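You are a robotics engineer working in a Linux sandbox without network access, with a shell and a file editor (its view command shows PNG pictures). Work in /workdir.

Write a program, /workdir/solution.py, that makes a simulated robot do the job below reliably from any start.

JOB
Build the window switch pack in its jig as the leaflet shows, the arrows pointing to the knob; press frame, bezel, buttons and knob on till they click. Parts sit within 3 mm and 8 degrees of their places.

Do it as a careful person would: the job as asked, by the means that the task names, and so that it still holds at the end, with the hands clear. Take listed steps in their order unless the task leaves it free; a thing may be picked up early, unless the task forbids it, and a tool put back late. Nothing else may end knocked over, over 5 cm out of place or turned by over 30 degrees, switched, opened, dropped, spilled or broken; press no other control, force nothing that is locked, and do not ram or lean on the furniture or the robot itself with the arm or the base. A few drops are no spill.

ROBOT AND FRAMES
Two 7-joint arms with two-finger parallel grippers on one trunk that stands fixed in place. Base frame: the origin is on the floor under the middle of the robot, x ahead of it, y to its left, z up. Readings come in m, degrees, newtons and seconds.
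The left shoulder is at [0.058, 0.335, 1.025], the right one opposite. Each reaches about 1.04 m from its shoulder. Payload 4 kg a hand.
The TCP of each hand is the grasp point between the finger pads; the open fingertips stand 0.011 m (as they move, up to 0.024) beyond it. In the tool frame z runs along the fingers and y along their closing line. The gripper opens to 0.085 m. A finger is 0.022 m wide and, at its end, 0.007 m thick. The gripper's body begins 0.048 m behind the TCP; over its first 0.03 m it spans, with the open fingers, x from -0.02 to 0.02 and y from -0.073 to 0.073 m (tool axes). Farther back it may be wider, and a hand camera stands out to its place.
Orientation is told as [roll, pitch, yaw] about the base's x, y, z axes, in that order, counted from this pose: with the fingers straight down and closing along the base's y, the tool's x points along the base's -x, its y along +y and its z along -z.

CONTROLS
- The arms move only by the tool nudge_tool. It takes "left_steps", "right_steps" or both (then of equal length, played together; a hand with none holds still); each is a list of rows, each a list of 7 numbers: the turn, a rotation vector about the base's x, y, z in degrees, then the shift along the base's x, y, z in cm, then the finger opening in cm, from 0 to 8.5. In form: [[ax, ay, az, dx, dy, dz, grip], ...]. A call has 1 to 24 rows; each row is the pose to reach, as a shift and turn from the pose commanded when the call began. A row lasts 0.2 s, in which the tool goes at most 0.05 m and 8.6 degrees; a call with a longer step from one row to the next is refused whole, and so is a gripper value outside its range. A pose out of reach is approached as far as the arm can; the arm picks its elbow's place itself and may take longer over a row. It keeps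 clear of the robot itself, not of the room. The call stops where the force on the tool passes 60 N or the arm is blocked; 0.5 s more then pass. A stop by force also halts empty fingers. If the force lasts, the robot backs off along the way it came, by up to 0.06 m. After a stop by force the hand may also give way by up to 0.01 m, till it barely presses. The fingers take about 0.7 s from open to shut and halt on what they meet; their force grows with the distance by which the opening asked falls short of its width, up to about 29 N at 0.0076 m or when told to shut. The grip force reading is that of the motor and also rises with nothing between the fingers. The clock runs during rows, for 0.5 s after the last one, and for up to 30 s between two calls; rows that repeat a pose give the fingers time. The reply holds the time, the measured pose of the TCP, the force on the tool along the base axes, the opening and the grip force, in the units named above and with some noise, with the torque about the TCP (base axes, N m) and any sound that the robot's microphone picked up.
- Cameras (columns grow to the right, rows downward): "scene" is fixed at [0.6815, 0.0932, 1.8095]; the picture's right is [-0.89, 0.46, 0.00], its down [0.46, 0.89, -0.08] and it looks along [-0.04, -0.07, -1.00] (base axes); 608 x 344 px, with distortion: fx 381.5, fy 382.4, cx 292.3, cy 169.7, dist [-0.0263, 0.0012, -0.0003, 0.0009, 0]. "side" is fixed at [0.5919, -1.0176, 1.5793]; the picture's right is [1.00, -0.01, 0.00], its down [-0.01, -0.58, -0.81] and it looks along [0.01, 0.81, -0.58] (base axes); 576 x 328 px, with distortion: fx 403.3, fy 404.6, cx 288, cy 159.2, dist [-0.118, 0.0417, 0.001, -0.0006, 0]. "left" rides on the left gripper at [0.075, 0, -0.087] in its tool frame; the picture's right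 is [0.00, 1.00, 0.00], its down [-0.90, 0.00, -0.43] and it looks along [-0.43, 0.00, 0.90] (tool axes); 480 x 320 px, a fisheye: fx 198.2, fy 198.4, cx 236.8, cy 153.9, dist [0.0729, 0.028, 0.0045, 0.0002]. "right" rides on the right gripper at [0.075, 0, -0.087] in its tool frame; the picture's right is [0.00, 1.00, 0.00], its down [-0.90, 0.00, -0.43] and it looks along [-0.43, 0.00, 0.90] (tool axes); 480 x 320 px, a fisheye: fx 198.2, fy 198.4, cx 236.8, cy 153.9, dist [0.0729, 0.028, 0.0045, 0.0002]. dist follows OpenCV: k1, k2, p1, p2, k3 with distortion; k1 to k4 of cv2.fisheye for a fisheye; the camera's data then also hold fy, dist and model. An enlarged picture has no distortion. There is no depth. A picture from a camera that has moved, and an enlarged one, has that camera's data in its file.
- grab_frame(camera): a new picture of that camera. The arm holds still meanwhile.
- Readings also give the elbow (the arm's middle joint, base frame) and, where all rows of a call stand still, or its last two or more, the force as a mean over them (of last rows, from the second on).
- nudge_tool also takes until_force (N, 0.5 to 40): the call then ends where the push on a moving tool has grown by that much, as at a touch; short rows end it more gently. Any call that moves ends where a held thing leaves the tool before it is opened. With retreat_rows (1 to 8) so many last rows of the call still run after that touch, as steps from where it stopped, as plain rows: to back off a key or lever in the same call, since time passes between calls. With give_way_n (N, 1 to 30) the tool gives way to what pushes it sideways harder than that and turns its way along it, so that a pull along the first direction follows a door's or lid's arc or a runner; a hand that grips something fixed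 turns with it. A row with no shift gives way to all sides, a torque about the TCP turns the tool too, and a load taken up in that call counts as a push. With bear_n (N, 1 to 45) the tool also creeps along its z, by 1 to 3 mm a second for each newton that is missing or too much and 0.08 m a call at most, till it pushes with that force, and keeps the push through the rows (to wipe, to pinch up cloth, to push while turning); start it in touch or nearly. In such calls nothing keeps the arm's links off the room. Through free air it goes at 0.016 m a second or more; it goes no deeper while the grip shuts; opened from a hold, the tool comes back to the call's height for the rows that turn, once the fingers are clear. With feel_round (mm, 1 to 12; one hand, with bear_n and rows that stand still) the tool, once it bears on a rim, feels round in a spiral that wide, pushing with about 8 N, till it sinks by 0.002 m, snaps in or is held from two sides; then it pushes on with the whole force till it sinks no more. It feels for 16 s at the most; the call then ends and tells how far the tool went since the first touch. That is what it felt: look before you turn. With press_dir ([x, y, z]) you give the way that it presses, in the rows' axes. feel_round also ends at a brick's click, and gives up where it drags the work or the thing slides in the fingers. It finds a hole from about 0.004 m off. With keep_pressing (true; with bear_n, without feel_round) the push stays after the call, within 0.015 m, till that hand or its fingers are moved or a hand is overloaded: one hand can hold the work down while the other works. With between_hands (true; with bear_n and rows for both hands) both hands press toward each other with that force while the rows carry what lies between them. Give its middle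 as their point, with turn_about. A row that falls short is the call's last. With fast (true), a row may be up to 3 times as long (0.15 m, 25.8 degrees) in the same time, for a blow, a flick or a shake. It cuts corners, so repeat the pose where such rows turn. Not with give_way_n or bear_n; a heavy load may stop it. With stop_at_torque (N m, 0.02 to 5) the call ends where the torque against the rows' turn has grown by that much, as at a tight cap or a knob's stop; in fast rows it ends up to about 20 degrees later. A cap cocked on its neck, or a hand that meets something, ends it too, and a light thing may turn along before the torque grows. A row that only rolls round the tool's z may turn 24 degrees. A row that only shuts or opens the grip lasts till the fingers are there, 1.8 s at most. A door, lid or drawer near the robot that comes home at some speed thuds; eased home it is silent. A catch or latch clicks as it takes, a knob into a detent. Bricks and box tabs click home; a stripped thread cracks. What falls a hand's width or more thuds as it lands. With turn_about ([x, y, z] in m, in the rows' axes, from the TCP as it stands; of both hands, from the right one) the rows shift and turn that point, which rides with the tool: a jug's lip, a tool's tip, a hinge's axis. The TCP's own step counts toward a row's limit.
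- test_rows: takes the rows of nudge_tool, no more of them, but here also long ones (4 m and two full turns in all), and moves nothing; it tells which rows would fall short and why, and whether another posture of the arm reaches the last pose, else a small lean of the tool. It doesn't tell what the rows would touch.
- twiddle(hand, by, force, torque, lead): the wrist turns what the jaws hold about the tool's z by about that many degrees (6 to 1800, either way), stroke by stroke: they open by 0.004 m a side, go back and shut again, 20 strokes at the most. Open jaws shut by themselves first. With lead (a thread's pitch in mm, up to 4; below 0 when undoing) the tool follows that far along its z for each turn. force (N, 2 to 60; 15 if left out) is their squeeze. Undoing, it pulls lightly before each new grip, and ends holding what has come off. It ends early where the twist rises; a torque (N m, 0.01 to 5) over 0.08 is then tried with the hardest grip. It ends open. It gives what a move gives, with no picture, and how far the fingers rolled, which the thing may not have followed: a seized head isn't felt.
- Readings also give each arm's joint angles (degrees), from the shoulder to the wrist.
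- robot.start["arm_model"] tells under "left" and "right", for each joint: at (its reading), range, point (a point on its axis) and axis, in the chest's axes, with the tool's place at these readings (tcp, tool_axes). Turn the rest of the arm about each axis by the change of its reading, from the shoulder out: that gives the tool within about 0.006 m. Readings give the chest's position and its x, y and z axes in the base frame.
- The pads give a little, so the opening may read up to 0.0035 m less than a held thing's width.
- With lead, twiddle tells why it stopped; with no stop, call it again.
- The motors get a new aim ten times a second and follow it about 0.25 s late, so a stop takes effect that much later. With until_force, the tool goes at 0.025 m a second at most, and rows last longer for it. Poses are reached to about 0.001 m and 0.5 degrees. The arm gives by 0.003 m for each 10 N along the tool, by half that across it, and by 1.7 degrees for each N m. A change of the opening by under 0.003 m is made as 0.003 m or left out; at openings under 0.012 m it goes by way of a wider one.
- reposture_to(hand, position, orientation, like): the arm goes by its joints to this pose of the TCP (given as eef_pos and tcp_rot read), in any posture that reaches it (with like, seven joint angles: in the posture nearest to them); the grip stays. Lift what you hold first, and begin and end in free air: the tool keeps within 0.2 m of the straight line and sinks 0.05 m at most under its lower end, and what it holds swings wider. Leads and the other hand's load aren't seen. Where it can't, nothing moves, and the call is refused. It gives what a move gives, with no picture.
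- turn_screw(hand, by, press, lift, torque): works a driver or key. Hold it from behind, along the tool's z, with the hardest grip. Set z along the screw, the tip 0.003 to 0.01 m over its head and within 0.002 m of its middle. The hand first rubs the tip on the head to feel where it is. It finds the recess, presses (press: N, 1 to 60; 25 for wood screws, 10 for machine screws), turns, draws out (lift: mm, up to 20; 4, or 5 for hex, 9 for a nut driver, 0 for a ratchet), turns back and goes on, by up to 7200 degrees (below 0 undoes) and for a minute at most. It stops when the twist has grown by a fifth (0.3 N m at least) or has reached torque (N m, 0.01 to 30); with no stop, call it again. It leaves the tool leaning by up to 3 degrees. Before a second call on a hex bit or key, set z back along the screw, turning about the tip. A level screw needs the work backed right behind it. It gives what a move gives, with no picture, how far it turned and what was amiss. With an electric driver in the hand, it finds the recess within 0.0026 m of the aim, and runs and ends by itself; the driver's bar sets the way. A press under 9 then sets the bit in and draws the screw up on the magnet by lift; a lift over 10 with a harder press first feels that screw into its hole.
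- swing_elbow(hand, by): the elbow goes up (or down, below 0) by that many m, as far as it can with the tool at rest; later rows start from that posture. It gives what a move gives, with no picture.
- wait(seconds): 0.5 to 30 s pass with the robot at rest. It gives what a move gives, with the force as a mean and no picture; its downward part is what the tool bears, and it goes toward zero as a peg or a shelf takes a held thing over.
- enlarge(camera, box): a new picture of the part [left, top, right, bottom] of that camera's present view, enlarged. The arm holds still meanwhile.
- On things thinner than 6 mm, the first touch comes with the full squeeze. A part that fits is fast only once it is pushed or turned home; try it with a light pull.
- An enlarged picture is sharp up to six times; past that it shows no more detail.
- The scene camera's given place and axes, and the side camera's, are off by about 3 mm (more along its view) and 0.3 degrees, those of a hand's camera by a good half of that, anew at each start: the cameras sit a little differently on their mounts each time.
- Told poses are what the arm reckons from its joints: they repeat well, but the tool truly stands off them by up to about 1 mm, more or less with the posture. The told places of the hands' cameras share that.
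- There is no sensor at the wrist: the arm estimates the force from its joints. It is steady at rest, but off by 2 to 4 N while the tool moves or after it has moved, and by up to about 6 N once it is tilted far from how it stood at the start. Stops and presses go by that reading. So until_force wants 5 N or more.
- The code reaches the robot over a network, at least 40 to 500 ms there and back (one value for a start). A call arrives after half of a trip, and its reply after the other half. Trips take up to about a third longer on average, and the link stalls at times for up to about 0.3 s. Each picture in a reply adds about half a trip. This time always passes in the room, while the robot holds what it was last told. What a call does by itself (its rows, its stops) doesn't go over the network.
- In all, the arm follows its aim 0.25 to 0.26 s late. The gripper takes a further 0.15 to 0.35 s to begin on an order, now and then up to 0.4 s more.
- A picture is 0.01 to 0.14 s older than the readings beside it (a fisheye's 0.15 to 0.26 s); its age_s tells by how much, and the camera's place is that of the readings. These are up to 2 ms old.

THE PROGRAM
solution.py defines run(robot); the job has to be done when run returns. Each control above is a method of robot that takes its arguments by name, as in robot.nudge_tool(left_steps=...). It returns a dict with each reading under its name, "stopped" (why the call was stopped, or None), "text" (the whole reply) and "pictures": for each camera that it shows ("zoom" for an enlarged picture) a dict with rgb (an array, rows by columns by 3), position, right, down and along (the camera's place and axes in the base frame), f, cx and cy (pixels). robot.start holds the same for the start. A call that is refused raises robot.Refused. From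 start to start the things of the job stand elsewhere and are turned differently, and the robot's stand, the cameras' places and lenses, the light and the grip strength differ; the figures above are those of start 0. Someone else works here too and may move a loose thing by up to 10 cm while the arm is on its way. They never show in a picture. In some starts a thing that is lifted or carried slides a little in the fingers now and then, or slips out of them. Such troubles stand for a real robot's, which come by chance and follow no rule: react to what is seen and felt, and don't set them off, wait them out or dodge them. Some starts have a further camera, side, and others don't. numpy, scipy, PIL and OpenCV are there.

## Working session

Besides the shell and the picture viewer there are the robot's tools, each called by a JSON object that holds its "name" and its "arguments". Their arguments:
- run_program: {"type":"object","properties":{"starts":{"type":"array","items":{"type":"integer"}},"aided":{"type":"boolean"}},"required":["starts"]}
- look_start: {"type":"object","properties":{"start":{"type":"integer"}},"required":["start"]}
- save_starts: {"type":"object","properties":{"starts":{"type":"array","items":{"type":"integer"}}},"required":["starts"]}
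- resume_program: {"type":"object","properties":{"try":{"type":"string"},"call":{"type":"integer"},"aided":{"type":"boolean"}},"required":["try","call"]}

Start 0 reads:
t: 0.0
left_eef_pos: [0.4863, 0.2429, 1.0147]
left_tcp_rot: [0.1, -0.1, 0.0]
left_ft_force: [0.0, 0.0, 0.0]
left_ft_torque: [0.0, 0.0, 0.0]
left_gripper_width: 0.0852
left_grasp_force: 0.0
left_joint angles: [-26.0, 29.9, -59.3, 88.0, 26.2, 77.0, 144.1]
left_elbow: [0.2411, 0.428, 1.392]
right_eef_pos: [0.4327, -0.1559, 1.0672]
right_tcp_rot: [0.0, 0.0, 0.0]
right_ft_force: [0.0, 0.0, 0.0]
right_ft_torque: [0.0, 0.0, 0.0]
right_gripper_width: 0.0852
right_grasp_force: 0.0
right_joint angles: [-6.3, 19.1, -43.8, 85.1, 13.2, 81.2, 142.1]
right_elbow: [0.192, -0.3522, 1.424]
chest position: [-0.0, -0.0001, 1.0247]
chest axes: [[1.0, 0.0, 0.0], [0.0, 1.0, 0.0], [0.0, 0.0, 1.0]]
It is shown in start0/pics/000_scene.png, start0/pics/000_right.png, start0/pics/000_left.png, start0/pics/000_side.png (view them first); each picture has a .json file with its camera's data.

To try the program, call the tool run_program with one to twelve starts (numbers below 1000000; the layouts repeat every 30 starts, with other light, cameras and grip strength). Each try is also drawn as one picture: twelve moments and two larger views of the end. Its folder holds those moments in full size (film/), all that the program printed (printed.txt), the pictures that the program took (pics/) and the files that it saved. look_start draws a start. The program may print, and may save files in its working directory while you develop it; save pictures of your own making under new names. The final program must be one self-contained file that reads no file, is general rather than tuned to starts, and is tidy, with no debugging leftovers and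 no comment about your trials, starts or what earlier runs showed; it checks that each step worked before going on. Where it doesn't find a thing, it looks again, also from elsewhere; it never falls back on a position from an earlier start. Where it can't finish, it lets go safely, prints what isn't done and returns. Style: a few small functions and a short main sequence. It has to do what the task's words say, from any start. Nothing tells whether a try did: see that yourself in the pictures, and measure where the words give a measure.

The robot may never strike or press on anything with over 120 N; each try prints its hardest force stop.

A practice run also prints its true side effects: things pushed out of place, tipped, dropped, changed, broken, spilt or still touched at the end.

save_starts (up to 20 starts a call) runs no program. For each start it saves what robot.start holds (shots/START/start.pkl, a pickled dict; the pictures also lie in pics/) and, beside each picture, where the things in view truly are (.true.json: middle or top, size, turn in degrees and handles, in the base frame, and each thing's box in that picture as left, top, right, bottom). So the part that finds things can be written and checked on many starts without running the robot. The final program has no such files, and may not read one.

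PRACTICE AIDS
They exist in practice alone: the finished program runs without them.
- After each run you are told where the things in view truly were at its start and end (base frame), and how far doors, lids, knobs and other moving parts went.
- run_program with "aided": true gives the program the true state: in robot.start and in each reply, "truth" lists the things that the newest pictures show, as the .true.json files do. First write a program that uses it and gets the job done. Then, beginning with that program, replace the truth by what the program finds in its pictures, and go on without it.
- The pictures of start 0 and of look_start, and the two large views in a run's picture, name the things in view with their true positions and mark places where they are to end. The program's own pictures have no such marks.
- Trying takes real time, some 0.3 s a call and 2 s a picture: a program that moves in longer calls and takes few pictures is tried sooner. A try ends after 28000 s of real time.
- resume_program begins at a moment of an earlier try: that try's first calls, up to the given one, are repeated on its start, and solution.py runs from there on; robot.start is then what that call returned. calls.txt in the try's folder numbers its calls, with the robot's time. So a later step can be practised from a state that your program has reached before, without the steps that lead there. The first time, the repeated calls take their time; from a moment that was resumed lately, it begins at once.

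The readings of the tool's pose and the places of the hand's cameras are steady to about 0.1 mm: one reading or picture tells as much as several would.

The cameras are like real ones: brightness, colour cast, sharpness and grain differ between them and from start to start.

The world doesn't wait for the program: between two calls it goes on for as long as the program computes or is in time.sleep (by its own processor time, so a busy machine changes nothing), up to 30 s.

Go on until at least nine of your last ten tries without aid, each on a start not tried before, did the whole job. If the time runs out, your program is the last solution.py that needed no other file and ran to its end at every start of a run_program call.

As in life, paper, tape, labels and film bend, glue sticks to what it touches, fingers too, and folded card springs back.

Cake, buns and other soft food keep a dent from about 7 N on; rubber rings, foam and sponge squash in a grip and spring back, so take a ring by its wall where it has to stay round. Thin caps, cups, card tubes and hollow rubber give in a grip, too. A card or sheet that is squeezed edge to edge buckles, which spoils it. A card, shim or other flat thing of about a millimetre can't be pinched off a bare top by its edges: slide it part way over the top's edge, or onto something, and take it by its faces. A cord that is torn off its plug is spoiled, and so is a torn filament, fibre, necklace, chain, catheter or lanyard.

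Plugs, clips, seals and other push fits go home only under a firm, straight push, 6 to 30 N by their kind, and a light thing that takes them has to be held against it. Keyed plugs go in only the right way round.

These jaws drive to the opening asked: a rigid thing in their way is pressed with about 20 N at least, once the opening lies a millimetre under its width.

```bash
cd /workdir; ls -laR . | head -60; for f in start0/pics/*.json; do echo $f; cat $f; echo; done
```

```text
.:
total 16
drwxr-xr-x  4 agent agent 4096 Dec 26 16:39 .
drwxr-xr-x 22 root  root  4096 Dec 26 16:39 ..
drwxr-xr-x  2 agent agent 4096 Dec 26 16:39 pics
drwxr-xr-x  3 agent agent 4096 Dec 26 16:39 start0

./pics:
total 8
drwxr-xr-x 2 agent agent 4096 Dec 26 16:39 .
drwxr-xr-x 4 agent agent 4096 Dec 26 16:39 ..

./start0:
total 12
drwxr-xr-x 3 agent agent 4096 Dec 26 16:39 .
drwxr-xr-x 4 agent agent 4096 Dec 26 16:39 ..
drwxr-xr-x 2 agent agent 4096 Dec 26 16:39 pics

./start0/pics:
total 1208
drwxr-xr-x 2 agent agent   4096 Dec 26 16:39 .
drwxr-xr-x 3 agent agent   4096 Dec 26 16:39 ..
-rw-r--r-- 1 agent agent    269 Jan  1  1970 000_left.json
-rw-r--r-- 1 agent agent 265466 Jan  1  1970 000_left.png
-rw-r--r-- 1 agent agent    266 Jan  1  1970 000_right.json
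-rw-r--r-- 1 agent agent 271234 Jan  1  1970 000_right.png
-rw-r--r-- 1 agent agent    277 Jan  1  1970 000_scene.json
-rw-r--r-- 1 agent agent 369639 Jan  1  1970 000_scene.png
-rw-r--r-- 1 agent agent    276 Jan  1  1970 000_side.json
-rw-r--r-- 1 agent agent 296627 Jan  1  1970 000_side.png
start0/pics/000_left.json
{"position": [0.4112, 0.2427, 1.1027], "right": [0.0015, 1.0, 0.0023], "down": [0.9027, -0.0024, 0.4303], "along": [0.4303, 0.0014, -0.9027], "f": 198.2, "cx": 236.8, "cy": 153.9, "fy": 198.4, "dist": [0.0729, 0.028, 0.0045, 0.0002], "model": "fisheye", "age_s": 0.208}
start0/pics/000_right.json
{"position": [0.3578, -0.156, 1.1544], "right": [0.0005, 1.0, 0.0003], "down": [0.9035, -0.0006, 0.4287], "along": [0.4287, 0.0, -0.9035], "f": 198.2, "cx": 236.8, "cy": 153.9, "fy": 198.4, "dist": [0.0729, 0.028, 0.0045, 0.0002], "model": "fisheye", "age_s": 0.158}
start0/pics/000_scene.json
{"position": [0.6815, 0.0932, 1.8095], "right": [-0.8897, 0.4566, 0.0], "down": [0.4551, 0.8866, -0.0823], "along": [-0.0376, -0.0732, -0.9966], "f": 381.5, "cx": 292.3, "cy": 169.7, "fy": 382.4, "dist": [-0.0263, 0.0012, -0.0003, 0.0009, 0], "model": "radial", "age_s": 0.095}
start0/pics/000_side.json
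{"position": [0.5919, -1.0176, 1.5793], "right": [0.9999, -0.0129, 0.0], "down": [-0.0075, -0.5797, -0.8148], "along": [0.0105, 0.8147, -0.5798], "f": 403.3, "cx": 288.0, "cy": 159.2, "fy": 404.6, "dist": [-0.118, 0.0417, 0.001, -0.0006, 0], "model": "radial", "age_s": 0.102}
```

View /workdir/start0/pics/000_scene.png

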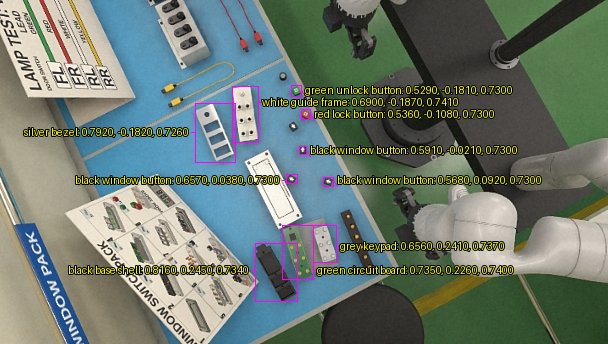

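View /workdir/start0/pics/000_right.png

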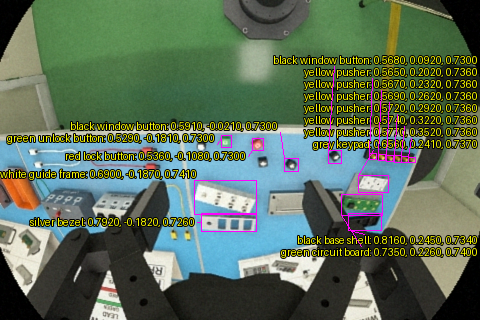

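View /workdir/start0/pics/000_left.png

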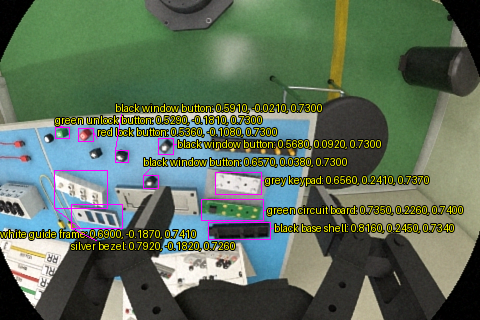

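View /workdir/start0/pics/000_side.png

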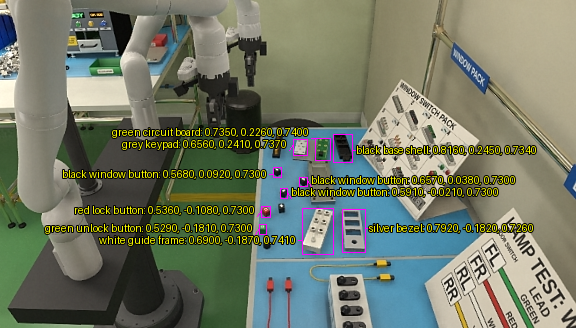

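{"name": "save_starts", "arguments": {"starts": [0,1,2,3,4,5,6,7,8,9,10,11,12,13,14,15,16,17,18,19]}}

```text
shots/0: start.pkl, pics/000_scene.true.json, pics/000_right.true.json, pics/000_left.true.json, pics/000_side.true.json
shots/1: start.pkl, pics/000_scene.true.json, pics/000_right.true.json, pics/000_left.true.json, pics/000_side.true.json
shots/2: start.pkl, pics/000_scene.true.json, pics/000_right.true.json, pics/000_left.true.json, pics/000_side.true.json
shots/3: start.pkl, pics/000_scene.true.json, pics/000_right.true.json, pics/000_left.true.json, pics/000_side.true.json
shots/4: start.pkl, pics/000_scene.true.json, pics/000_right.true.json, pics/000_left.true.json, pics/000_side.true.json
shots/5: start.pkl, pics/000_scene.true.json, pics/000_right.true.json, pics/000_left.true.json, pics/000_side.true.json
shots/6: start.pkl, pics/000_scene.true.json, pics/000_right.true.json, pics/000_left.true.json, pics/000_side.true.json
shots/7: start.pkl, pics/000_scene.true.json, pics/000_right.true.json, pics/000_left.true.json, pics/000_side.true.json
shots/8: start.pkl, pics/000_scene.true.json, pics/000_right.true.json, pics/000_left.true.json, pics/000_side.true.json
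shots/9: start.pkl, pics/000_scene.true.json, pics/000_right.true.json, pics/000_left.true.json, pics/000_side.true.json
shots/10: start.pkl, pics/000_scene.true.json, pics/000_right.true.json, pics/000_left.true.json, pics/000_side.true.json
shots/11: start.pkl, pics/000_scene.true.json, pics/000_right.true.json, pics/000_left.true.json, pics/000_side.true.json
shots/12: start.pkl, pics/000_scene.true.json, pics/000_right.true.json, pics/000_left.true.json, pics/000_side.true.json
shots/13: start.pkl, pics/000_scene.true.json, pics/000_right.true.json, pics/000_left.true.json, pics/000_side.true.json
shots/14: start.pkl, pics/000_scene.true.json, pics/000_right.true.json, pics/000_left.true.json, pics/000_side.true.json
shots/15: start.pkl, pics/000_scene.true.json, pics/000_right.true.json, pics/000_left.true.json, pics/000_side.true.json
shots/16: start.pkl, pics/000_scene.true.json, pics/000_right.true.json, pics/000_left.true.json, pics/000_side.true.json
shots/17: start.pkl, pics/000_scene.true.json, pics/000_right.true.json, pics/000_left.true.json, pics/000_side.true.json
shots/18: start.pkl, pics/000_scene.true.json, pics/000_right.true.json, pics/000_left.true.json, pics/000_side.true.json
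shots/19: start.pkl, pics/000_scene.true.json, pics/000_right.true.json, pics/000_left.true.json, pics/000_side.true.json
```

```bash
cd /workdir; ls shots shots/0 shots/0/*; cat shots/0/pics/*scene*.true.json 2>/dev/null || cat shots/0/*scene*.true.json; nproc; free -g; python3 -c "import cv2,scipy,numpy,sys;print(cv2.__version__,scipy.__version__,numpy.__version__,sys.version)"; pip list 2>/dev/null
```

```text
shots/0/start.pkl

shots:
0
1
10
11
12
13
14
15
16
17
18
19
2
3
4
5
6
7
8
9

shots/0:
pics
start.pkl

shots/0/pics:
000_left.json
000_left.png
000_left.true.json
000_right.json
000_right.png
000_right.true.json
000_scene.json
000_scene.png
000_scene.true.json
000_side.json
000_side.png
000_side.true.json
{"time_s": 0.0, "things": [{"name": "black base shell", "centre": [0.816, 0.245, 0.734], "size": [0.164, 0.046, 0.028], "yaw": -87.0, "tilt": 0, "foot_top_z": [0.72, 0.748], "box": [255, 243, 297, 301]}, {"name": "green circuit board", "centre": [0.735, 0.226, 0.74], "size": [0.144, 0.043, 0.013], "yaw": -100.0, "tilt": 0, "foot_top_z": [0.734, 0.747], "box": [282, 225, 313, 279]}, {"name": "grey keypad", "centre": [0.656, 0.241, 0.737], "size": [0.096, 0.04, 0.006], "yaw": -100.0, "tilt": 0, "foot_top_z": [0.734, 0.74], "box": [313, 225, 336, 262]}, {"name": "yellow pusher", "centre": [0.577, 0.352, 0.736], "size": [0.009, 0.009, 0.027], "yaw": -95.0, "tilt": 0, "foot_top_z": [0.723, 0.75]}, {"name": "yellow pusher", "centre": [0.574, 0.322, 0.736], "size": [0.009, 0.009, 0.027], "yaw": -95.0, "tilt": 0, "foot_top_z": [0.723, 0.75]}, {"name": "yellow pusher", "centre": [0.572, 0.292, 0.736], "size": [0.009, 0.009, 0.027], "yaw": -95.0, "tilt": 0, "foot_top_z": [0.723, 0.75]}, {"name": "yellow pusher", "centre": [0.569, 0.262, 0.736], "size": [0.009, 0.009, 0.027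], "yaw": -95.0, "tilt": 0, "foot_top_z": [0.723, 0.75]}, {"name": "yellow pusher", "centre": [0.567, 0.232, 0.736], "size": [0.009, 0.009, 0.027], "yaw": -95.0, "tilt": 0, "foot_top_z": [0.723, 0.75]}, {"name": "yellow pusher", "centre": [0.565, 0.202, 0.736], "size": [0.009, 0.009, 0.027], "yaw": -95.0, "tilt": 0, "foot_top_z": [0.723, 0.75]}, {"name": "white guide frame", "centre": [0.69, -0.187, 0.741], "size": [0.155, 0.051, 0.042], "yaw": -109.0, "tilt": 0, "foot_top_z": [0.72, 0.762], "box": [232, 86, 258, 142]}, {"name": "silver bezel", "centre": [0.792, -0.182, 0.726], "size": [0.16, 0.056, 0.013], "yaw": -94.0, "tilt": 0, "foot_top_z": [0.72, 0.733], "box": [195, 103, 235, 162]}, {"name": "red lock button", "centre": [0.536, -0.108, 0.73], "size": [0.022, 0.019, 0.021], "yaw": -55.0, "tilt": 0, "foot_top_z": [0.72, 0.741], "box": [301, 109, 310, 119]}, {"name": "green unlock button", "centre": [0.529, -0.181, 0.73], "size": [0.022, 0.019, 0.021], "yaw": -93.0, "tilt": 0, "foot_top_z": [0.72, 0.741], "box": [291, 85, 301, 96]}, {"name": "black window button", "centre": [0.657, 0.038, 0.73], "size": [0.022, 0.019, 0.021], "yaw": -57.0, "tilt": 0, "foot_top_z": [0.72, 0.741], "box": [286, 174, 297, 183]}, {"name": "black window button", "centre": [0.568, 0.092, 0.73], "size": [0.022, 0.019, 0.021], "yaw": -48.0, "tilt": 0, "foot_top_z": [0.72, 0.741], "box": [323, 177, 333, 186]}, {"name": "black window button", "centre": [0.591, -0.021, 0.73], "size": [0.022, 0.019, 0.021], "yaw": -115.0, "tilt": 0, "foot_top_z": [0.72, 0.741], "box": [299, 146, 306, 154]}]}2
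               total        used        free      shared  buff/cache   available
Mem:               3           0           3           0           0           3
Swap:              0           0           0
4.12.0 1.16.1 2.3.5 3.13.15 (main, Aug  5 2026, 12:25:43) [GCC 15.3.0]
```

{"name": "save_starts", "arguments": {"starts": [20,21,22,23,24,25,26,27,28,29]}}

```text
shots/20: start.pkl, pics/000_scene.true.json, pics/000_right.true.json, pics/000_left.true.json, pics/000_side.true.json
shots/21: start.pkl, pics/000_scene.true.json, pics/000_right.true.json, pics/000_left.true.json, pics/000_side.true.json
shots/22: start.pkl, pics/000_scene.true.json, pics/000_right.true.json, pics/000_left.true.json, pics/000_side.true.json
shots/23: start.pkl, pics/000_scene.true.json, pics/000_right.true.json, pics/000_left.true.json, pics/000_side.true.json
shots/24: start.pkl, pics/000_scene.true.json, pics/000_right.true.json, pics/000_left.true.json, pics/000_side.true.json
shots/25: start.pkl, pics/000_scene.true.json, pics/000_right.true.json, pics/000_left.true.json, pics/000_side.true.json
shots/26: start.pkl, pics/000_scene.true.json, pics/000_right.true.json, pics/000_left.true.json, pics/000_side.true.json
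shots/27: start.pkl, pics/000_scene.true.json, pics/000_right.true.json, pics/000_left.true.json, pics/000_side.true.json
shots/28: start.pkl, pics/000_scene.true.json, pics/000_right.true.json, pics/000_left.true.json, pics/000_side.true.json
shots/29: start.pkl, pics/000_scene.true.json, pics/000_right.true.json, pics/000_left.true.json, pics/000_side.true.json
```

```bash
cd /workdir; python3 - <<'E'
import pickle, json, numpy as np
s=pickle.load(open('shots/0/start.pkl','rb'))
for k,v in s.items():
    if k=='pictures':
        for c,p in v.items(): print(c,{a:(b.shape if a=='rgb' else b) for a,b in p.items()})
    else: print(k, v)
for c in ['left','right','side']:
    t=json.load(open(f'shots/0/pics/000_{c}.true.json'))
    print(c,[x['name'] for x in t['things']])
E
cat > solution.py <<'E'
def run(robot):
    robot.enlarge(camera="scene", box=[55,190,265,344])
    robot.enlarge(camera="side", box=[350,70,500,230])
    robot.enlarge(camera="scene", box=[230,140,330,240])
    robot.enlarge(camera="scene", box=[250,200,380,310])
    robot.enlarge(camera="scene", box=[185,60,325,170])
    r=robot.enlarge(camera="side", box=[250,125,380,260])
    print({k:(v if k!='pictures' else {c:{a:(b.shape if a=='rgb' else b) for a,b in p.items()} for c,p in v.items()}) for k,v in r.items()})
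E
```

```text
stopped None
text t: 0.0
left_eef_pos: [0.4863, 0.2429, 1.0147]
left_tcp_rot: [0.1, -0.1, 0.0]
left_ft_force: [0.0, 0.0, 0.0]
left_ft_torque: [0.0, 0.0, 0.0]
left_gripper_width: 0.0852
left_grasp_force: 0.0
left_joint angles: [-26.0, 29.9, -59.3, 88.0, 26.2, 77.0, 144.1]
left_elbow: [0.2411, 0.428, 1.392]
right_eef_pos: [0.4327, -0.1559, 1.0672]
right_tcp_rot: [0.0, 0.0, 0.0]
right_ft_force: [0.0, 0.0, 0.0]
right_ft_torque: [0.0, 0.0, 0.0]
right_gripper_width: 0.0852
right_grasp_force: 0.0
right_joint angles: [-6.3, 19.1, -43.8, 85.1, 13.2, 81.2, 142.1]
right_elbow: [0.192, -0.3522, 1.424]
chest position: [-0.0, -0.0001, 1.0247]
chest axes: [[1.0, 0.0, 0.0], [0.0, 1.0, 0.0], [0.0, 0.0, 1.0]]
t 0.0
left_eef_pos [0.4863, 0.2429, 1.0147]
left_tcp_rot [0.1, -0.1, 0.0]
left_ft_force [0.0, 0.0, 0.0]
left_ft_torque [0.0, 0.0, 0.0]
left_gripper_width 0.0852
left_grasp_force 0.0
left_joint angles [-26.0, 29.9, -59.3, 88.0, 26.2, 77.0, 144.1]
left_elbow [0.2411, 0.428, 1.392]
right_eef_pos [0.4327, -0.1559, 1.0672]
right_tcp_rot [0.0, 0.0, 0.0]
right_ft_force [0.0, 0.0, 0.0]
right_ft_torque [0.0, 0.0, 0.0]
right_gripper_width 0.0852
right_grasp_force 0.0
right_joint angles [-6.3, 19.1, -43.8, 85.1, 13.2, 81.2, 142.1]
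right_elbow [0.192, -0.3522, 1.424]
chest position [-0.0, -0.0001, 1.0247]
chest axes [[1.0, 0.0, 0.0], [0.0, 1.0, 0.0], [0.0, 0.0, 1.0]]
scene {'position': array([0.6815, 0.0932, 1.8095]), 'right': array([-0.8897,  0.4566,  0.    ]), 'down': array([ 0.4551,  0.8866, -0.0823]), 'along': array([-0.0376, -0.0732, -0.9966]), 'f': 381.5, 'cx': 292.3, 'cy': 169.7, 'fy': 382.4, 'dist': array([-0.0263,  0.0012, -0.0003,  0.0009,  0.    ]), 'model': 'radial', 'age_s': 0.095, 'rgb': (344, 608, 3)}
right {'position': array([ 0.3578, -0.156 ,  1.1544]), 'right': array([5.e-04, 1.e+00, 3.e-04]), 'down': array([ 9.035e-01, -6.000e-04,  4.287e-01]), 'along': array([ 0.4287,  0.    , -0.9035]), 'f': 198.2, 'cx': 236.8, 'cy': 153.9, 'fy': 198.4, 'dist': array([0.0729, 0.028 , 0.0045, 0.0002]), 'model': 'fisheye', 'age_s': 0.158, 'rgb': (320, 480, 3)}
left {'position': array([0.4112, 0.2427, 1.1027]), 'right': array([0.0015, 1.    , 0.0023]), 'down': array([ 0.9027, -0.0024,  0.4303]), 'along': array([ 0.4303,  0.0014, -0.9027]), 'f': 198.2, 'cx': 236.8, 'cy': 153.9, 'fy': 198.4, 'dist': array([0.0729, 0.028 , 0.0045, 0.0002]), 'model': 'fisheye', 'age_s': 0.208, 'rgb': (320, 480, 3)}
side {'position': array([ 0.5919, -1.0176,  1.5793]), 'right': array([ 0.9999, -0.0129,  0.    ]), 'down': array([-0.0075, -0.5797, -0.8148]), 'along': array([ 0.0105,  0.8147, -0.5798]), 'f': 403.3, 'cx': 288.0, 'cy': 159.2, 'fy': 404.6, 'dist': array([-0.118 ,  0.0417,  0.001 , -0.0006,  0.    ]), 'model': 'radial', 'age_s': 0.102, 'rgb': (328, 576, 3)}
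arm_model {'left': {'at': [-25.97, 29.93, -59.3, 88.03, 26.25, 76.97, 144.12], 'range': [[-175.0, 175.0], [-126.0, 126.0], [-175.0, 175.0], [2.0, 145.0], [-175.0, 175.0], [-117.0, 117.0], [-175.0, 175.0]], 'point': [[0.06, 0.33, -0.1284], [0.0576, 0.3348, 0.0], [0.1492, 0.3865, 0.1823], [0.2408, 0.4275, 0.3674], [0.4024, 0.3034, 0.3232], [0.4859, 0.2427, 0.2994], [0.4861, 0.2428, 0.1319]], 'axis': [[0.0, 0.0, -1.0], [-0.4379, 0.899, 0.0], [0.4486, 0.2185, 0.8666], [0.4463, 0.7853, -0.4291], [0.7893, -0.5714, -0.2249], [0.5868, 0.8097, 0.002], [0.0016, 0.0013, -1.0]], 'slides': [False, False, False, False, False, False, False], 'tcp': [0.4863, 0.243, -0.0101], 'tool_axes': [[-1.0, 0.0008, -0.0016], [0.0008, 1.0, 0.0013], [0.0016, 0.0013, -1.0]]}, 'right': {'at': [-6.32, 19.07, -43.79, 85.11, 13.25, 81.16, 142.05], 'range': [[-175.0, 175.0], [-126.0, 126.0], [-175.0, 175.0], [2.0, 145.0], [-175.0, 175.0], [-117.0, 117.0], [-175.0, 175.0]], 'point': [[0.06, -0.33, -0.1284], [0.0594, -0.3353, 0.0], [0.127, -0.3493, 0.1988], [0.1917, -0.3518, 0.3991], [0.3505, -0.2202, 0.3684], [0.4329, -0.1557, 0.352], [0.4327, -0.1557, 0.1846]], 'axis': [[0.0, 0.0, 1.0], [0.1102, 0.9939, 0.0], [-0.3247, 0.036, -0.9451], [-0.5706, 0.7895, 0.2261], [-0.7793, -0.6074, 0.1543], [-0.6148, 0.7887, -0.0003], [0.0004, 0.0007, 1.0]], 'slides': [False, False, False, False, False, False, False], 'tcp': [0.4327, -0.1558, 0.0425], 'tool_axes': [[-1.0, 0.0002, 0.0004], [0.0002, 1.0, -0.0007], [-0.0004, -0.0007, -1.0]]}}
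left ['black base shell', 'green circuit board', 'grey keypad', 'yellow pusher', 'yellow pusher', 'yellow pusher', 'yellow pusher', 'yellow pusher', 'yellow pusher', 'white guide frame', 'silver bezel', 'red lock button', 'green unlock button', 'black window button', 'black window button', 'black window button']
right ['black base shell', 'green circuit board', 'grey keypad', 'yellow pusher', 'yellow pusher', 'yellow pusher', 'yellow pusher', 'yellow pusher', 'yellow pusher', 'white guide frame', 'silver bezel', 'red lock button', 'green unlock button', 'black window button', 'black window button', 'black window button']
side ['black base shell', 'green circuit board', 'grey keypad', 'yellow pusher', 'yellow pusher', 'yellow pusher', 'yellow pusher', 'yellow pusher', 'yellow pusher', 'white guide frame', 'silver bezel', 'red lock button', 'green unlock button', 'black window button', 'black window button', 'black window button']
```

{"name": "run_program", "arguments": {"starts": [0], "aided": true}}

```text
start 0: the program ran to its end; ended at 1 s after 6 calls; force stops 0; side effects: none; picture: runs/003_start0/film.png
truly, at the start (base frame, m): black base shell middle [0.816, 0.245, 0.734], turned -87.0 degrees; green circuit board middle [0.735, 0.226, 0.74], turned -100.0 degrees; grey keypad middle [0.656, 0.241, 0.737], turned -100.0 degrees; yellow pusher middle [0.577, 0.352, 0.736], turned -95.0 degrees; yellow pusher middle [0.574, 0.322, 0.736], turned -95.0 degrees; yellow pusher middle [0.572, 0.292, 0.736], turned -95.0 degrees; yellow pusher middle [0.569, 0.262, 0.736], turned -95.0 degrees; yellow pusher middle [0.567, 0.232, 0.736], turned -95.0 degrees; yellow pusher middle [0.565, 0.202, 0.736], turned -95.0 degrees; white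 guide frame middle [0.69, -0.187, 0.741], turned -109.0 degrees; silver bezel middle [0.792, -0.182, 0.726], turned -94.0 degrees; red lock button middle [0.536, -0.108, 0.73], turned -55.0 degrees; green unlock button middle [0.529, -0.181, 0.73], turned -93.0 degrees; black window button middle [0.657, 0.038, 0.73], turned -57.0 degrees; black window button middle [0.568, 0.092, 0.73], turned -48.0 degrees; black window button middle [0.591, -0.021, 0.73], turned -115.0 degrees
truly, at the end (base frame, m): black base shell middle [0.816, 0.245, 0.734], turned -87.0 degrees; green circuit board middle [0.735, 0.226, 0.74], turned -100.0 degrees; grey keypad middle [0.656, 0.241, 0.737], turned -100.0 degrees; yellow pusher middle [0.577, 0.352, 0.736], turned -95.0 degrees; yellow pusher middle [0.574, 0.322, 0.736], turned -95.0 degrees; yellow pusher middle [0.572, 0.292, 0.736], turned -95.0 degrees; yellow pusher middle [0.569, 0.262, 0.736], turned -95.0 degrees; yellow pusher middle [0.567, 0.232, 0.736], turned -95.0 degrees; yellow pusher middle [0.565, 0.202, 0.736], turned -95.0 degrees; white guide frame middle [0.69, -0.187, 0.741], turned -109.0 degrees; silver bezel middle [0.792, -0.182, 0.726], turned -94.0 degrees; red lock button middle [0.536, -0.108, 0.73], turned -55.0 degrees; green unlock button middle [0.529, -0.181, 0.73], turned -93.0 degrees; black window button middle [0.657, 0.038, 0.73], turned -57.0 degrees; black window button middle [0.568, 0.092, 0.73], turned -48.0 degrees; black window button middle [0.591, -0.021, 0.73], turned -115.0 degrees
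0.748]}, {'name': 'green circuit board', 'centre': [0.735, 0.226, 0.74], 'size': [0.144, 0.043, 0.013], 'yaw': -100.0, 'tilt': 0, 'foot_top_z': [0.734, 0.747]}, {'name': 'grey keypad', 'centre': [0.656, 0.241, 0.737], 'size': [0.096, 0.04, 0.006], 'yaw': -100.0, 'tilt': 0, 'foot_top_z': [0.734, 0.74]}, {'name': 'yellow pusher', 'centre': [0.577, 0.352, 0.736], 'size': [0.009, 0.009, 0.027], 'yaw': -95.0, 'tilt': 0, 'foot_top_z': [0.723, 0.75]}, {'name': 'yellow pusher', 'centre': [0.574, 0.322, 0.736], 'size': [0.009, 0.009, 0.027], 'yaw': -95.0, 'tilt': 0, 'foot_top_z': [0.723, 0.75]}, {'name': 'yellow pusher', 'centre': [0.572, 0.292, 0.736], 'size': [0.009, 0.009, 0.027], 'yaw': -95.0, 'tilt': 0, 'foot_top_z': [0.723, 0.75]}, {'name': 'yellow pusher', 'centre': [0.569, 0.262, 0.736], 'size': [0.009, 0.009, 0.027], 'yaw': -95.0, 'tilt': 0, 'foot_top_z': [0.723, 0.75]}, {'name': 'yellow pusher', 'centre': [0.567, 0.232, 0.736], 'size': [0.009, 0.009, 0.027], 'yaw': -95.0, 'tilt': 0, 'foot_top_z': [0.723, 0.75]}, {'name': 'yellow pusher', 'centre': [0.565, 0.202, 0.736], 'size': [0.009, 0.009, 0.027], 'yaw': -95.0, 'tilt': 0, 'foot_top_z': [0.723, 0.75]}, {'name': 'white guide frame', 'centre': [0.69, -0.187, 0.741], 'size': [0.155, 0.051, 0.042], 'yaw': -109.0, 'tilt': 0, 'foot_top_z': [0.72, 0.762]}, {'name': 'silver bezel', 'centre': [0.792, -0.182, 0.726], 'size': [0.16, 0.056, 0.013], 'yaw': -94.0, 'tilt': 0, 'foot_top_z': [0.72, 0.733]}, {'name': 'red lock button', 'centre': [0.536, -0.108, 0.73], 'size': [0.022, 0.019, 0.021], 'yaw': -55.0, 'tilt': 0, 'foot_top_z': [0.72, 0.741]}, {'name': 'green unlock button', 'centre': [0.529, -0.181, 0.73], 'size': [0.022, 0.019, 0.021], 'yaw': -93.0, 'tilt': 0, 'foot_top_z': [0.72, 0.741]}, {'name': 'black window button', 'centre':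 [0.657, 0.038, 0.73], 'size': [0.022, 0.019, 0.021], 'yaw': -57.0, 'tilt': 0, 'foot_top_z': [0.72, 0.741]}, {'name': 'black window button', 'centre': [0.568, 0.092, 0.73], 'size': [0.022, 0.019, 0.021], 'yaw': -48.0, 'tilt': 0, 'foot_top_z': [0.72, 0.741]}, {'name': 'black window button', 'centre': [0.591, -0.021, 0.73], 'size': [0.022, 0.019, 0.021], 'yaw': -115.0, 'tilt': 0, 'foot_top_z': [0.72, 0.741]}], 'pictures': {'zoom': {'position': array([ 0.5919, -1.0176,  1.5793]), 'right': array([ 0.9999, -0.0129,  0.    ]), 'down': array([-0.0075, -0.5797, -0.8148]), 'along': array([ 0.0105,  0.8147, -0.5798]), 'f': 967.0, 'cx': 221.9, 'cy': 82.2, 'age_s': 0.087, 'rgb': (326, 576, 3)}}}
```

```bash
cd /workdir; ls -R runs | head -50; cat runs/003_start0/calls.txt; python3 -c "
from PIL import Image
import glob
for f in sorted(glob.glob('runs/003_start0/pics/*.png')): print(f, Image.open(f).size)"
```

```text
runs:
003_start0

runs/003_start0:
calls.txt
film
film.png
pics
printed.txt
solution.py

runs/003_start0/film:
00_0s.png
01_0s.png
02_0s.png
03_0s.png
04_0s.png
05_0s.png
06_1s.png
07_1s.png
08_1s.png
09_1s.png
10_1s.png
11_1s.png

runs/003_start0/pics:
000_left.json
000_left.png
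000_right.json
000_right.png
000_scene.json
000_scene.png
000_side.json
000_side.png
001_zoom.json
001_zoom.png
002_zoom.json
002_zoom.png
003_zoom.json
003_zoom.png
004_zoom.json
004_zoom.png
005_zoom.json
005_zoom.png
006_zoom.json
006_zoom.png
1 0.0 s enlarge
2 0.1 s enlarge
3 0.2 s enlarge
4 0.3 s enlarge
5 0.4 s enlarge
6 0.5 s enlarge
runs/003_start0/pics/000_left.png (480, 320)
runs/003_start0/pics/000_right.png (480, 320)
runs/003_start0/pics/000_scene.png (608, 344)
runs/003_start0/pics/000_side.png (576, 328)
runs/003_start0/pics/001_zoom.png (608, 346)
runs/003_start0/pics/002_zoom.png (576, 326)
runs/003_start0/pics/003_zoom.png (608, 346)
runs/003_start0/pics/004_zoom.png (608, 346)
runs/003_start0/pics/005_zoom.png (608, 346)
runs/003_start0/pics/006_zoom.png (576, 326)
```

View /workdir/runs/003_start0/film.png

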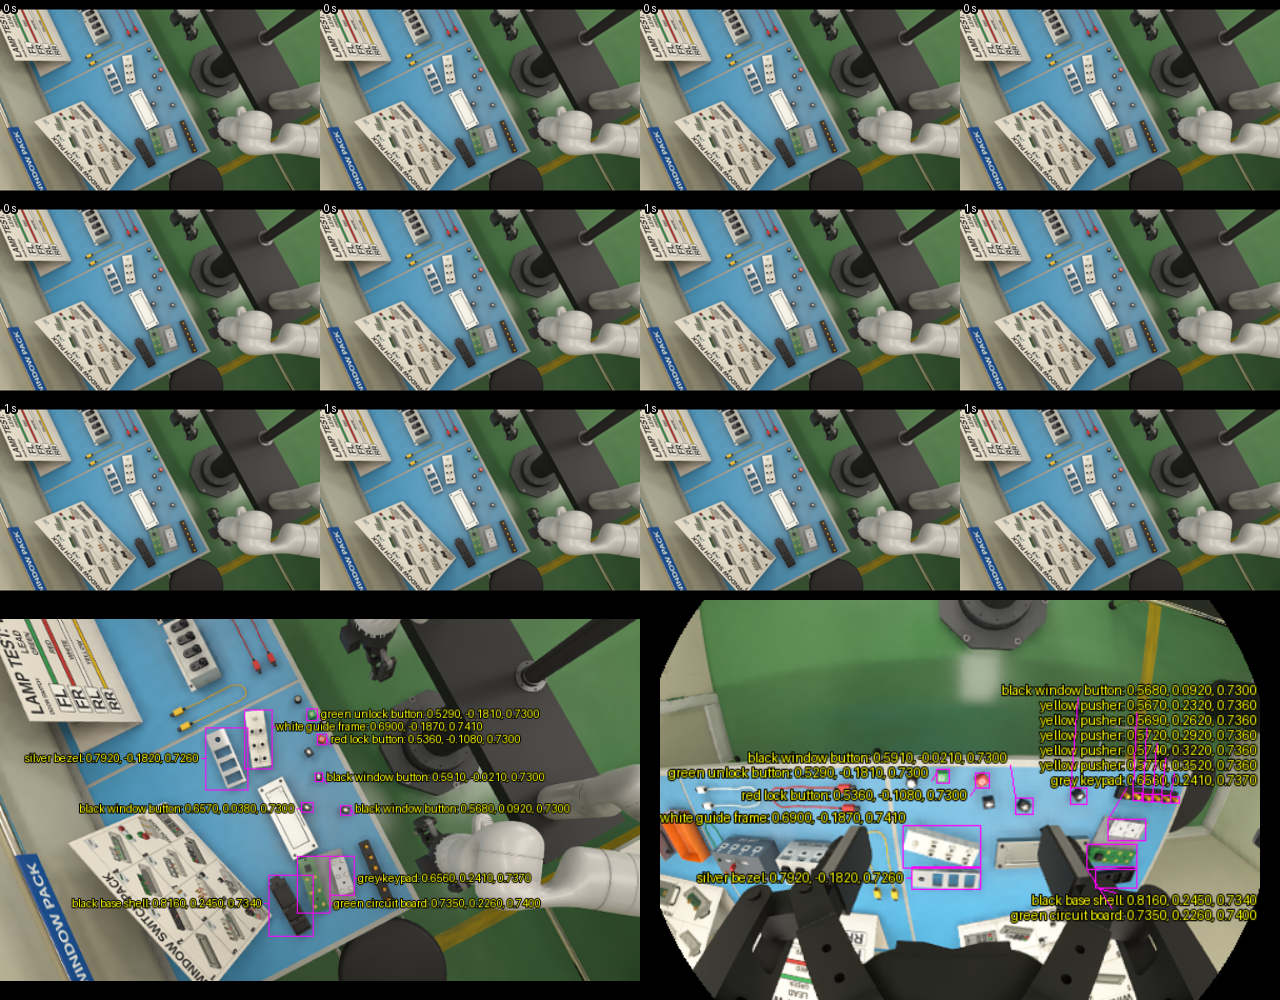

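```bash
cd /workdir; mkdir -p my; python3 - <<'E'
from PIL import Image
import glob
ims=[Image.open(f) for f in sorted(glob.glob('runs/003_start0/pics/*zoom.png'))]
W=Image.new('RGB',(608*2,346*3))
for i,m in enumerate(ims): W.paste(m,((i%2)*608,(i//2)*346))
W.save('my/a.png')
E
```

```text
(no output)
```

View /workdir/my/a.png

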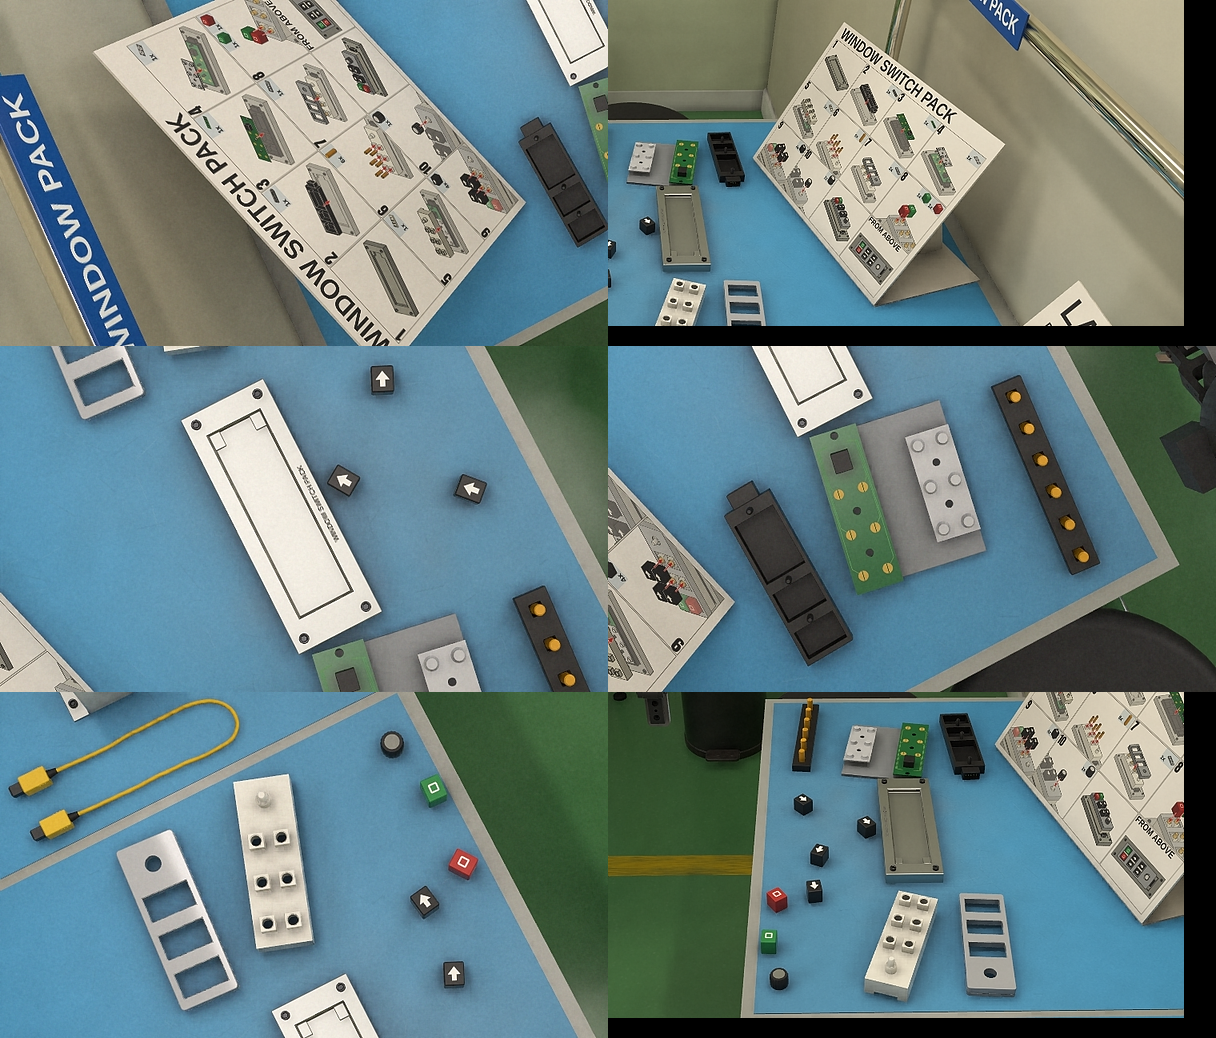

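```bash
cd /workdir; python3 - <<'E'
from PIL import Image, ImageDraw
import pickle
for part in range(3):
    W=Image.new('RGB',(608*3,344*4))
    for k in range(10):
        i=part*10+k
        s=pickle.load(open(f'shots/{i}/start.pkl','rb'))
        m=Image.fromarray(s['pictures']['scene']['rgb'])
        ImageDraw.Draw(m).text((3,3),f'{i} {list(s["pictures"])}',fill=(255,255,0))
        W.paste(m,((k%3)*608,(k//3)*344))
    W.save(f'my/s{part}.png')
E
cat > solution.py <<'E'
def run(robot):
    for x in (55,130,205):
        for y in (185,225,265,300):
            robot.enlarge(camera="scene", box=[x,y,x+100,min(344,y+56)])
E
```

```text
(no output)
```

View /workdir/my/s0.png

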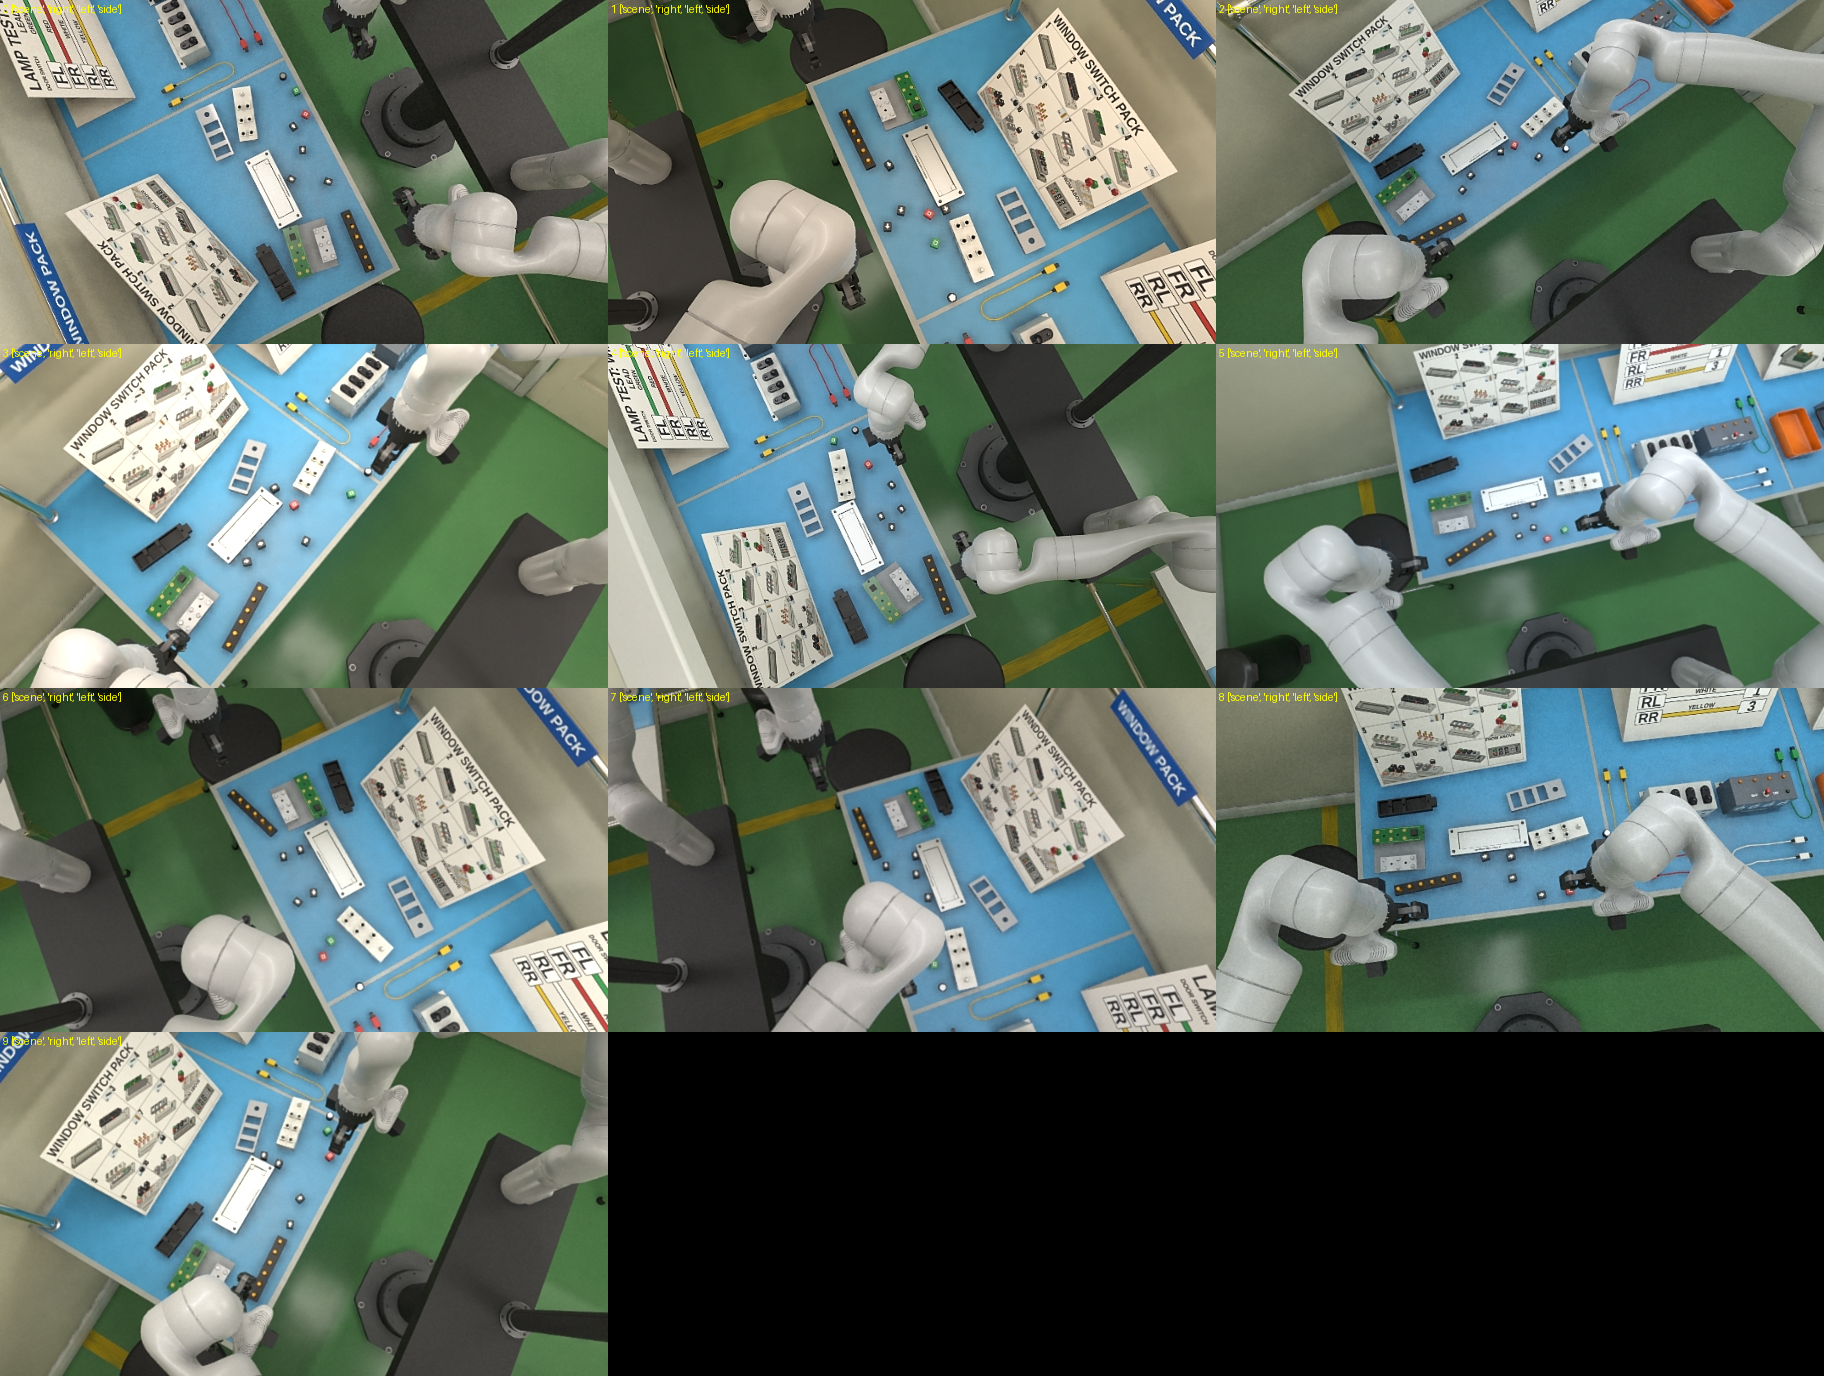

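{"name": "run_program", "arguments": {"starts": [0]}}

```text
start 0: the program ran to its end; ended at 1 s after 12 calls; force stops 0; side effects: none; picture: runs/004_start0/film.png
truly, at the start (base frame, m): black base shell middle [0.816, 0.245, 0.734], turned -87.0 degrees; green circuit board middle [0.735, 0.226, 0.74], turned -100.0 degrees; grey keypad middle [0.656, 0.241, 0.737], turned -100.0 degrees; yellow pusher middle [0.577, 0.352, 0.736], turned -95.0 degrees; yellow pusher middle [0.574, 0.322, 0.736], turned -95.0 degrees; yellow pusher middle [0.572, 0.292, 0.736], turned -95.0 degrees; yellow pusher middle [0.569, 0.262, 0.736], turned -95.0 degrees; yellow pusher middle [0.567, 0.232, 0.736], turned -95.0 degrees; yellow pusher middle [0.565, 0.202, 0.736], turned -95.0 degrees; white guide frame middle [0.69, -0.187, 0.741], turned -109.0 degrees; silver bezel middle [0.792, -0.182, 0.726], turned -94.0 degrees; red lock button middle [0.536, -0.108, 0.73], turned -55.0 degrees; green unlock button middle [0.529, -0.181, 0.73], turned -93.0 degrees; black window button middle [0.657, 0.038, 0.73], turned -57.0 degrees; black window button middle [0.568, 0.092, 0.73], turned -48.0 degrees; black window button middle [0.591, -0.021, 0.73], turned -115.0 degrees
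truly, at the end (base frame, m): black base shell middle [0.816, 0.245, 0.734], turned -87.0 degrees; green circuit board middle [0.735, 0.226, 0.74], turned -100.0 degrees; grey keypad middle [0.656, 0.241, 0.737], turned -100.0 degrees; yellow pusher middle [0.577, 0.352, 0.736], turned -95.0 degrees; yellow pusher middle [0.574, 0.322, 0.736], turned -95.0 degrees; yellow pusher middle [0.572, 0.292, 0.736], turned -95.0 degrees; yellow pusher middle [0.569, 0.262, 0.736], turned -95.0 degrees; white guide frame middle [0.69, -0.187, 0.741], turned -109.0 degrees; silver bezel middle [0.792, -0.182, 0.726], turned -94.0 degrees; red lock button middle [0.536, -0.108, 0.73], turned -55.0 degrees; green unlock button middle [0.529, -0.181, 0.73], turned -93.0 degrees; black window button middle [0.657, 0.038, 0.73], turned -57.0 degrees; black window button middle [0.568, 0.092, 0.73], turned -48.0 degrees; black window button middle [0.591, -0.021, 0.73], turned -115.0 degrees; black window button middle [0.584, -0.092, 0.73], turned -81.0 degrees; round mirror knob middle [0.543, -0.238, 0.728], turned -87.0 degrees
```

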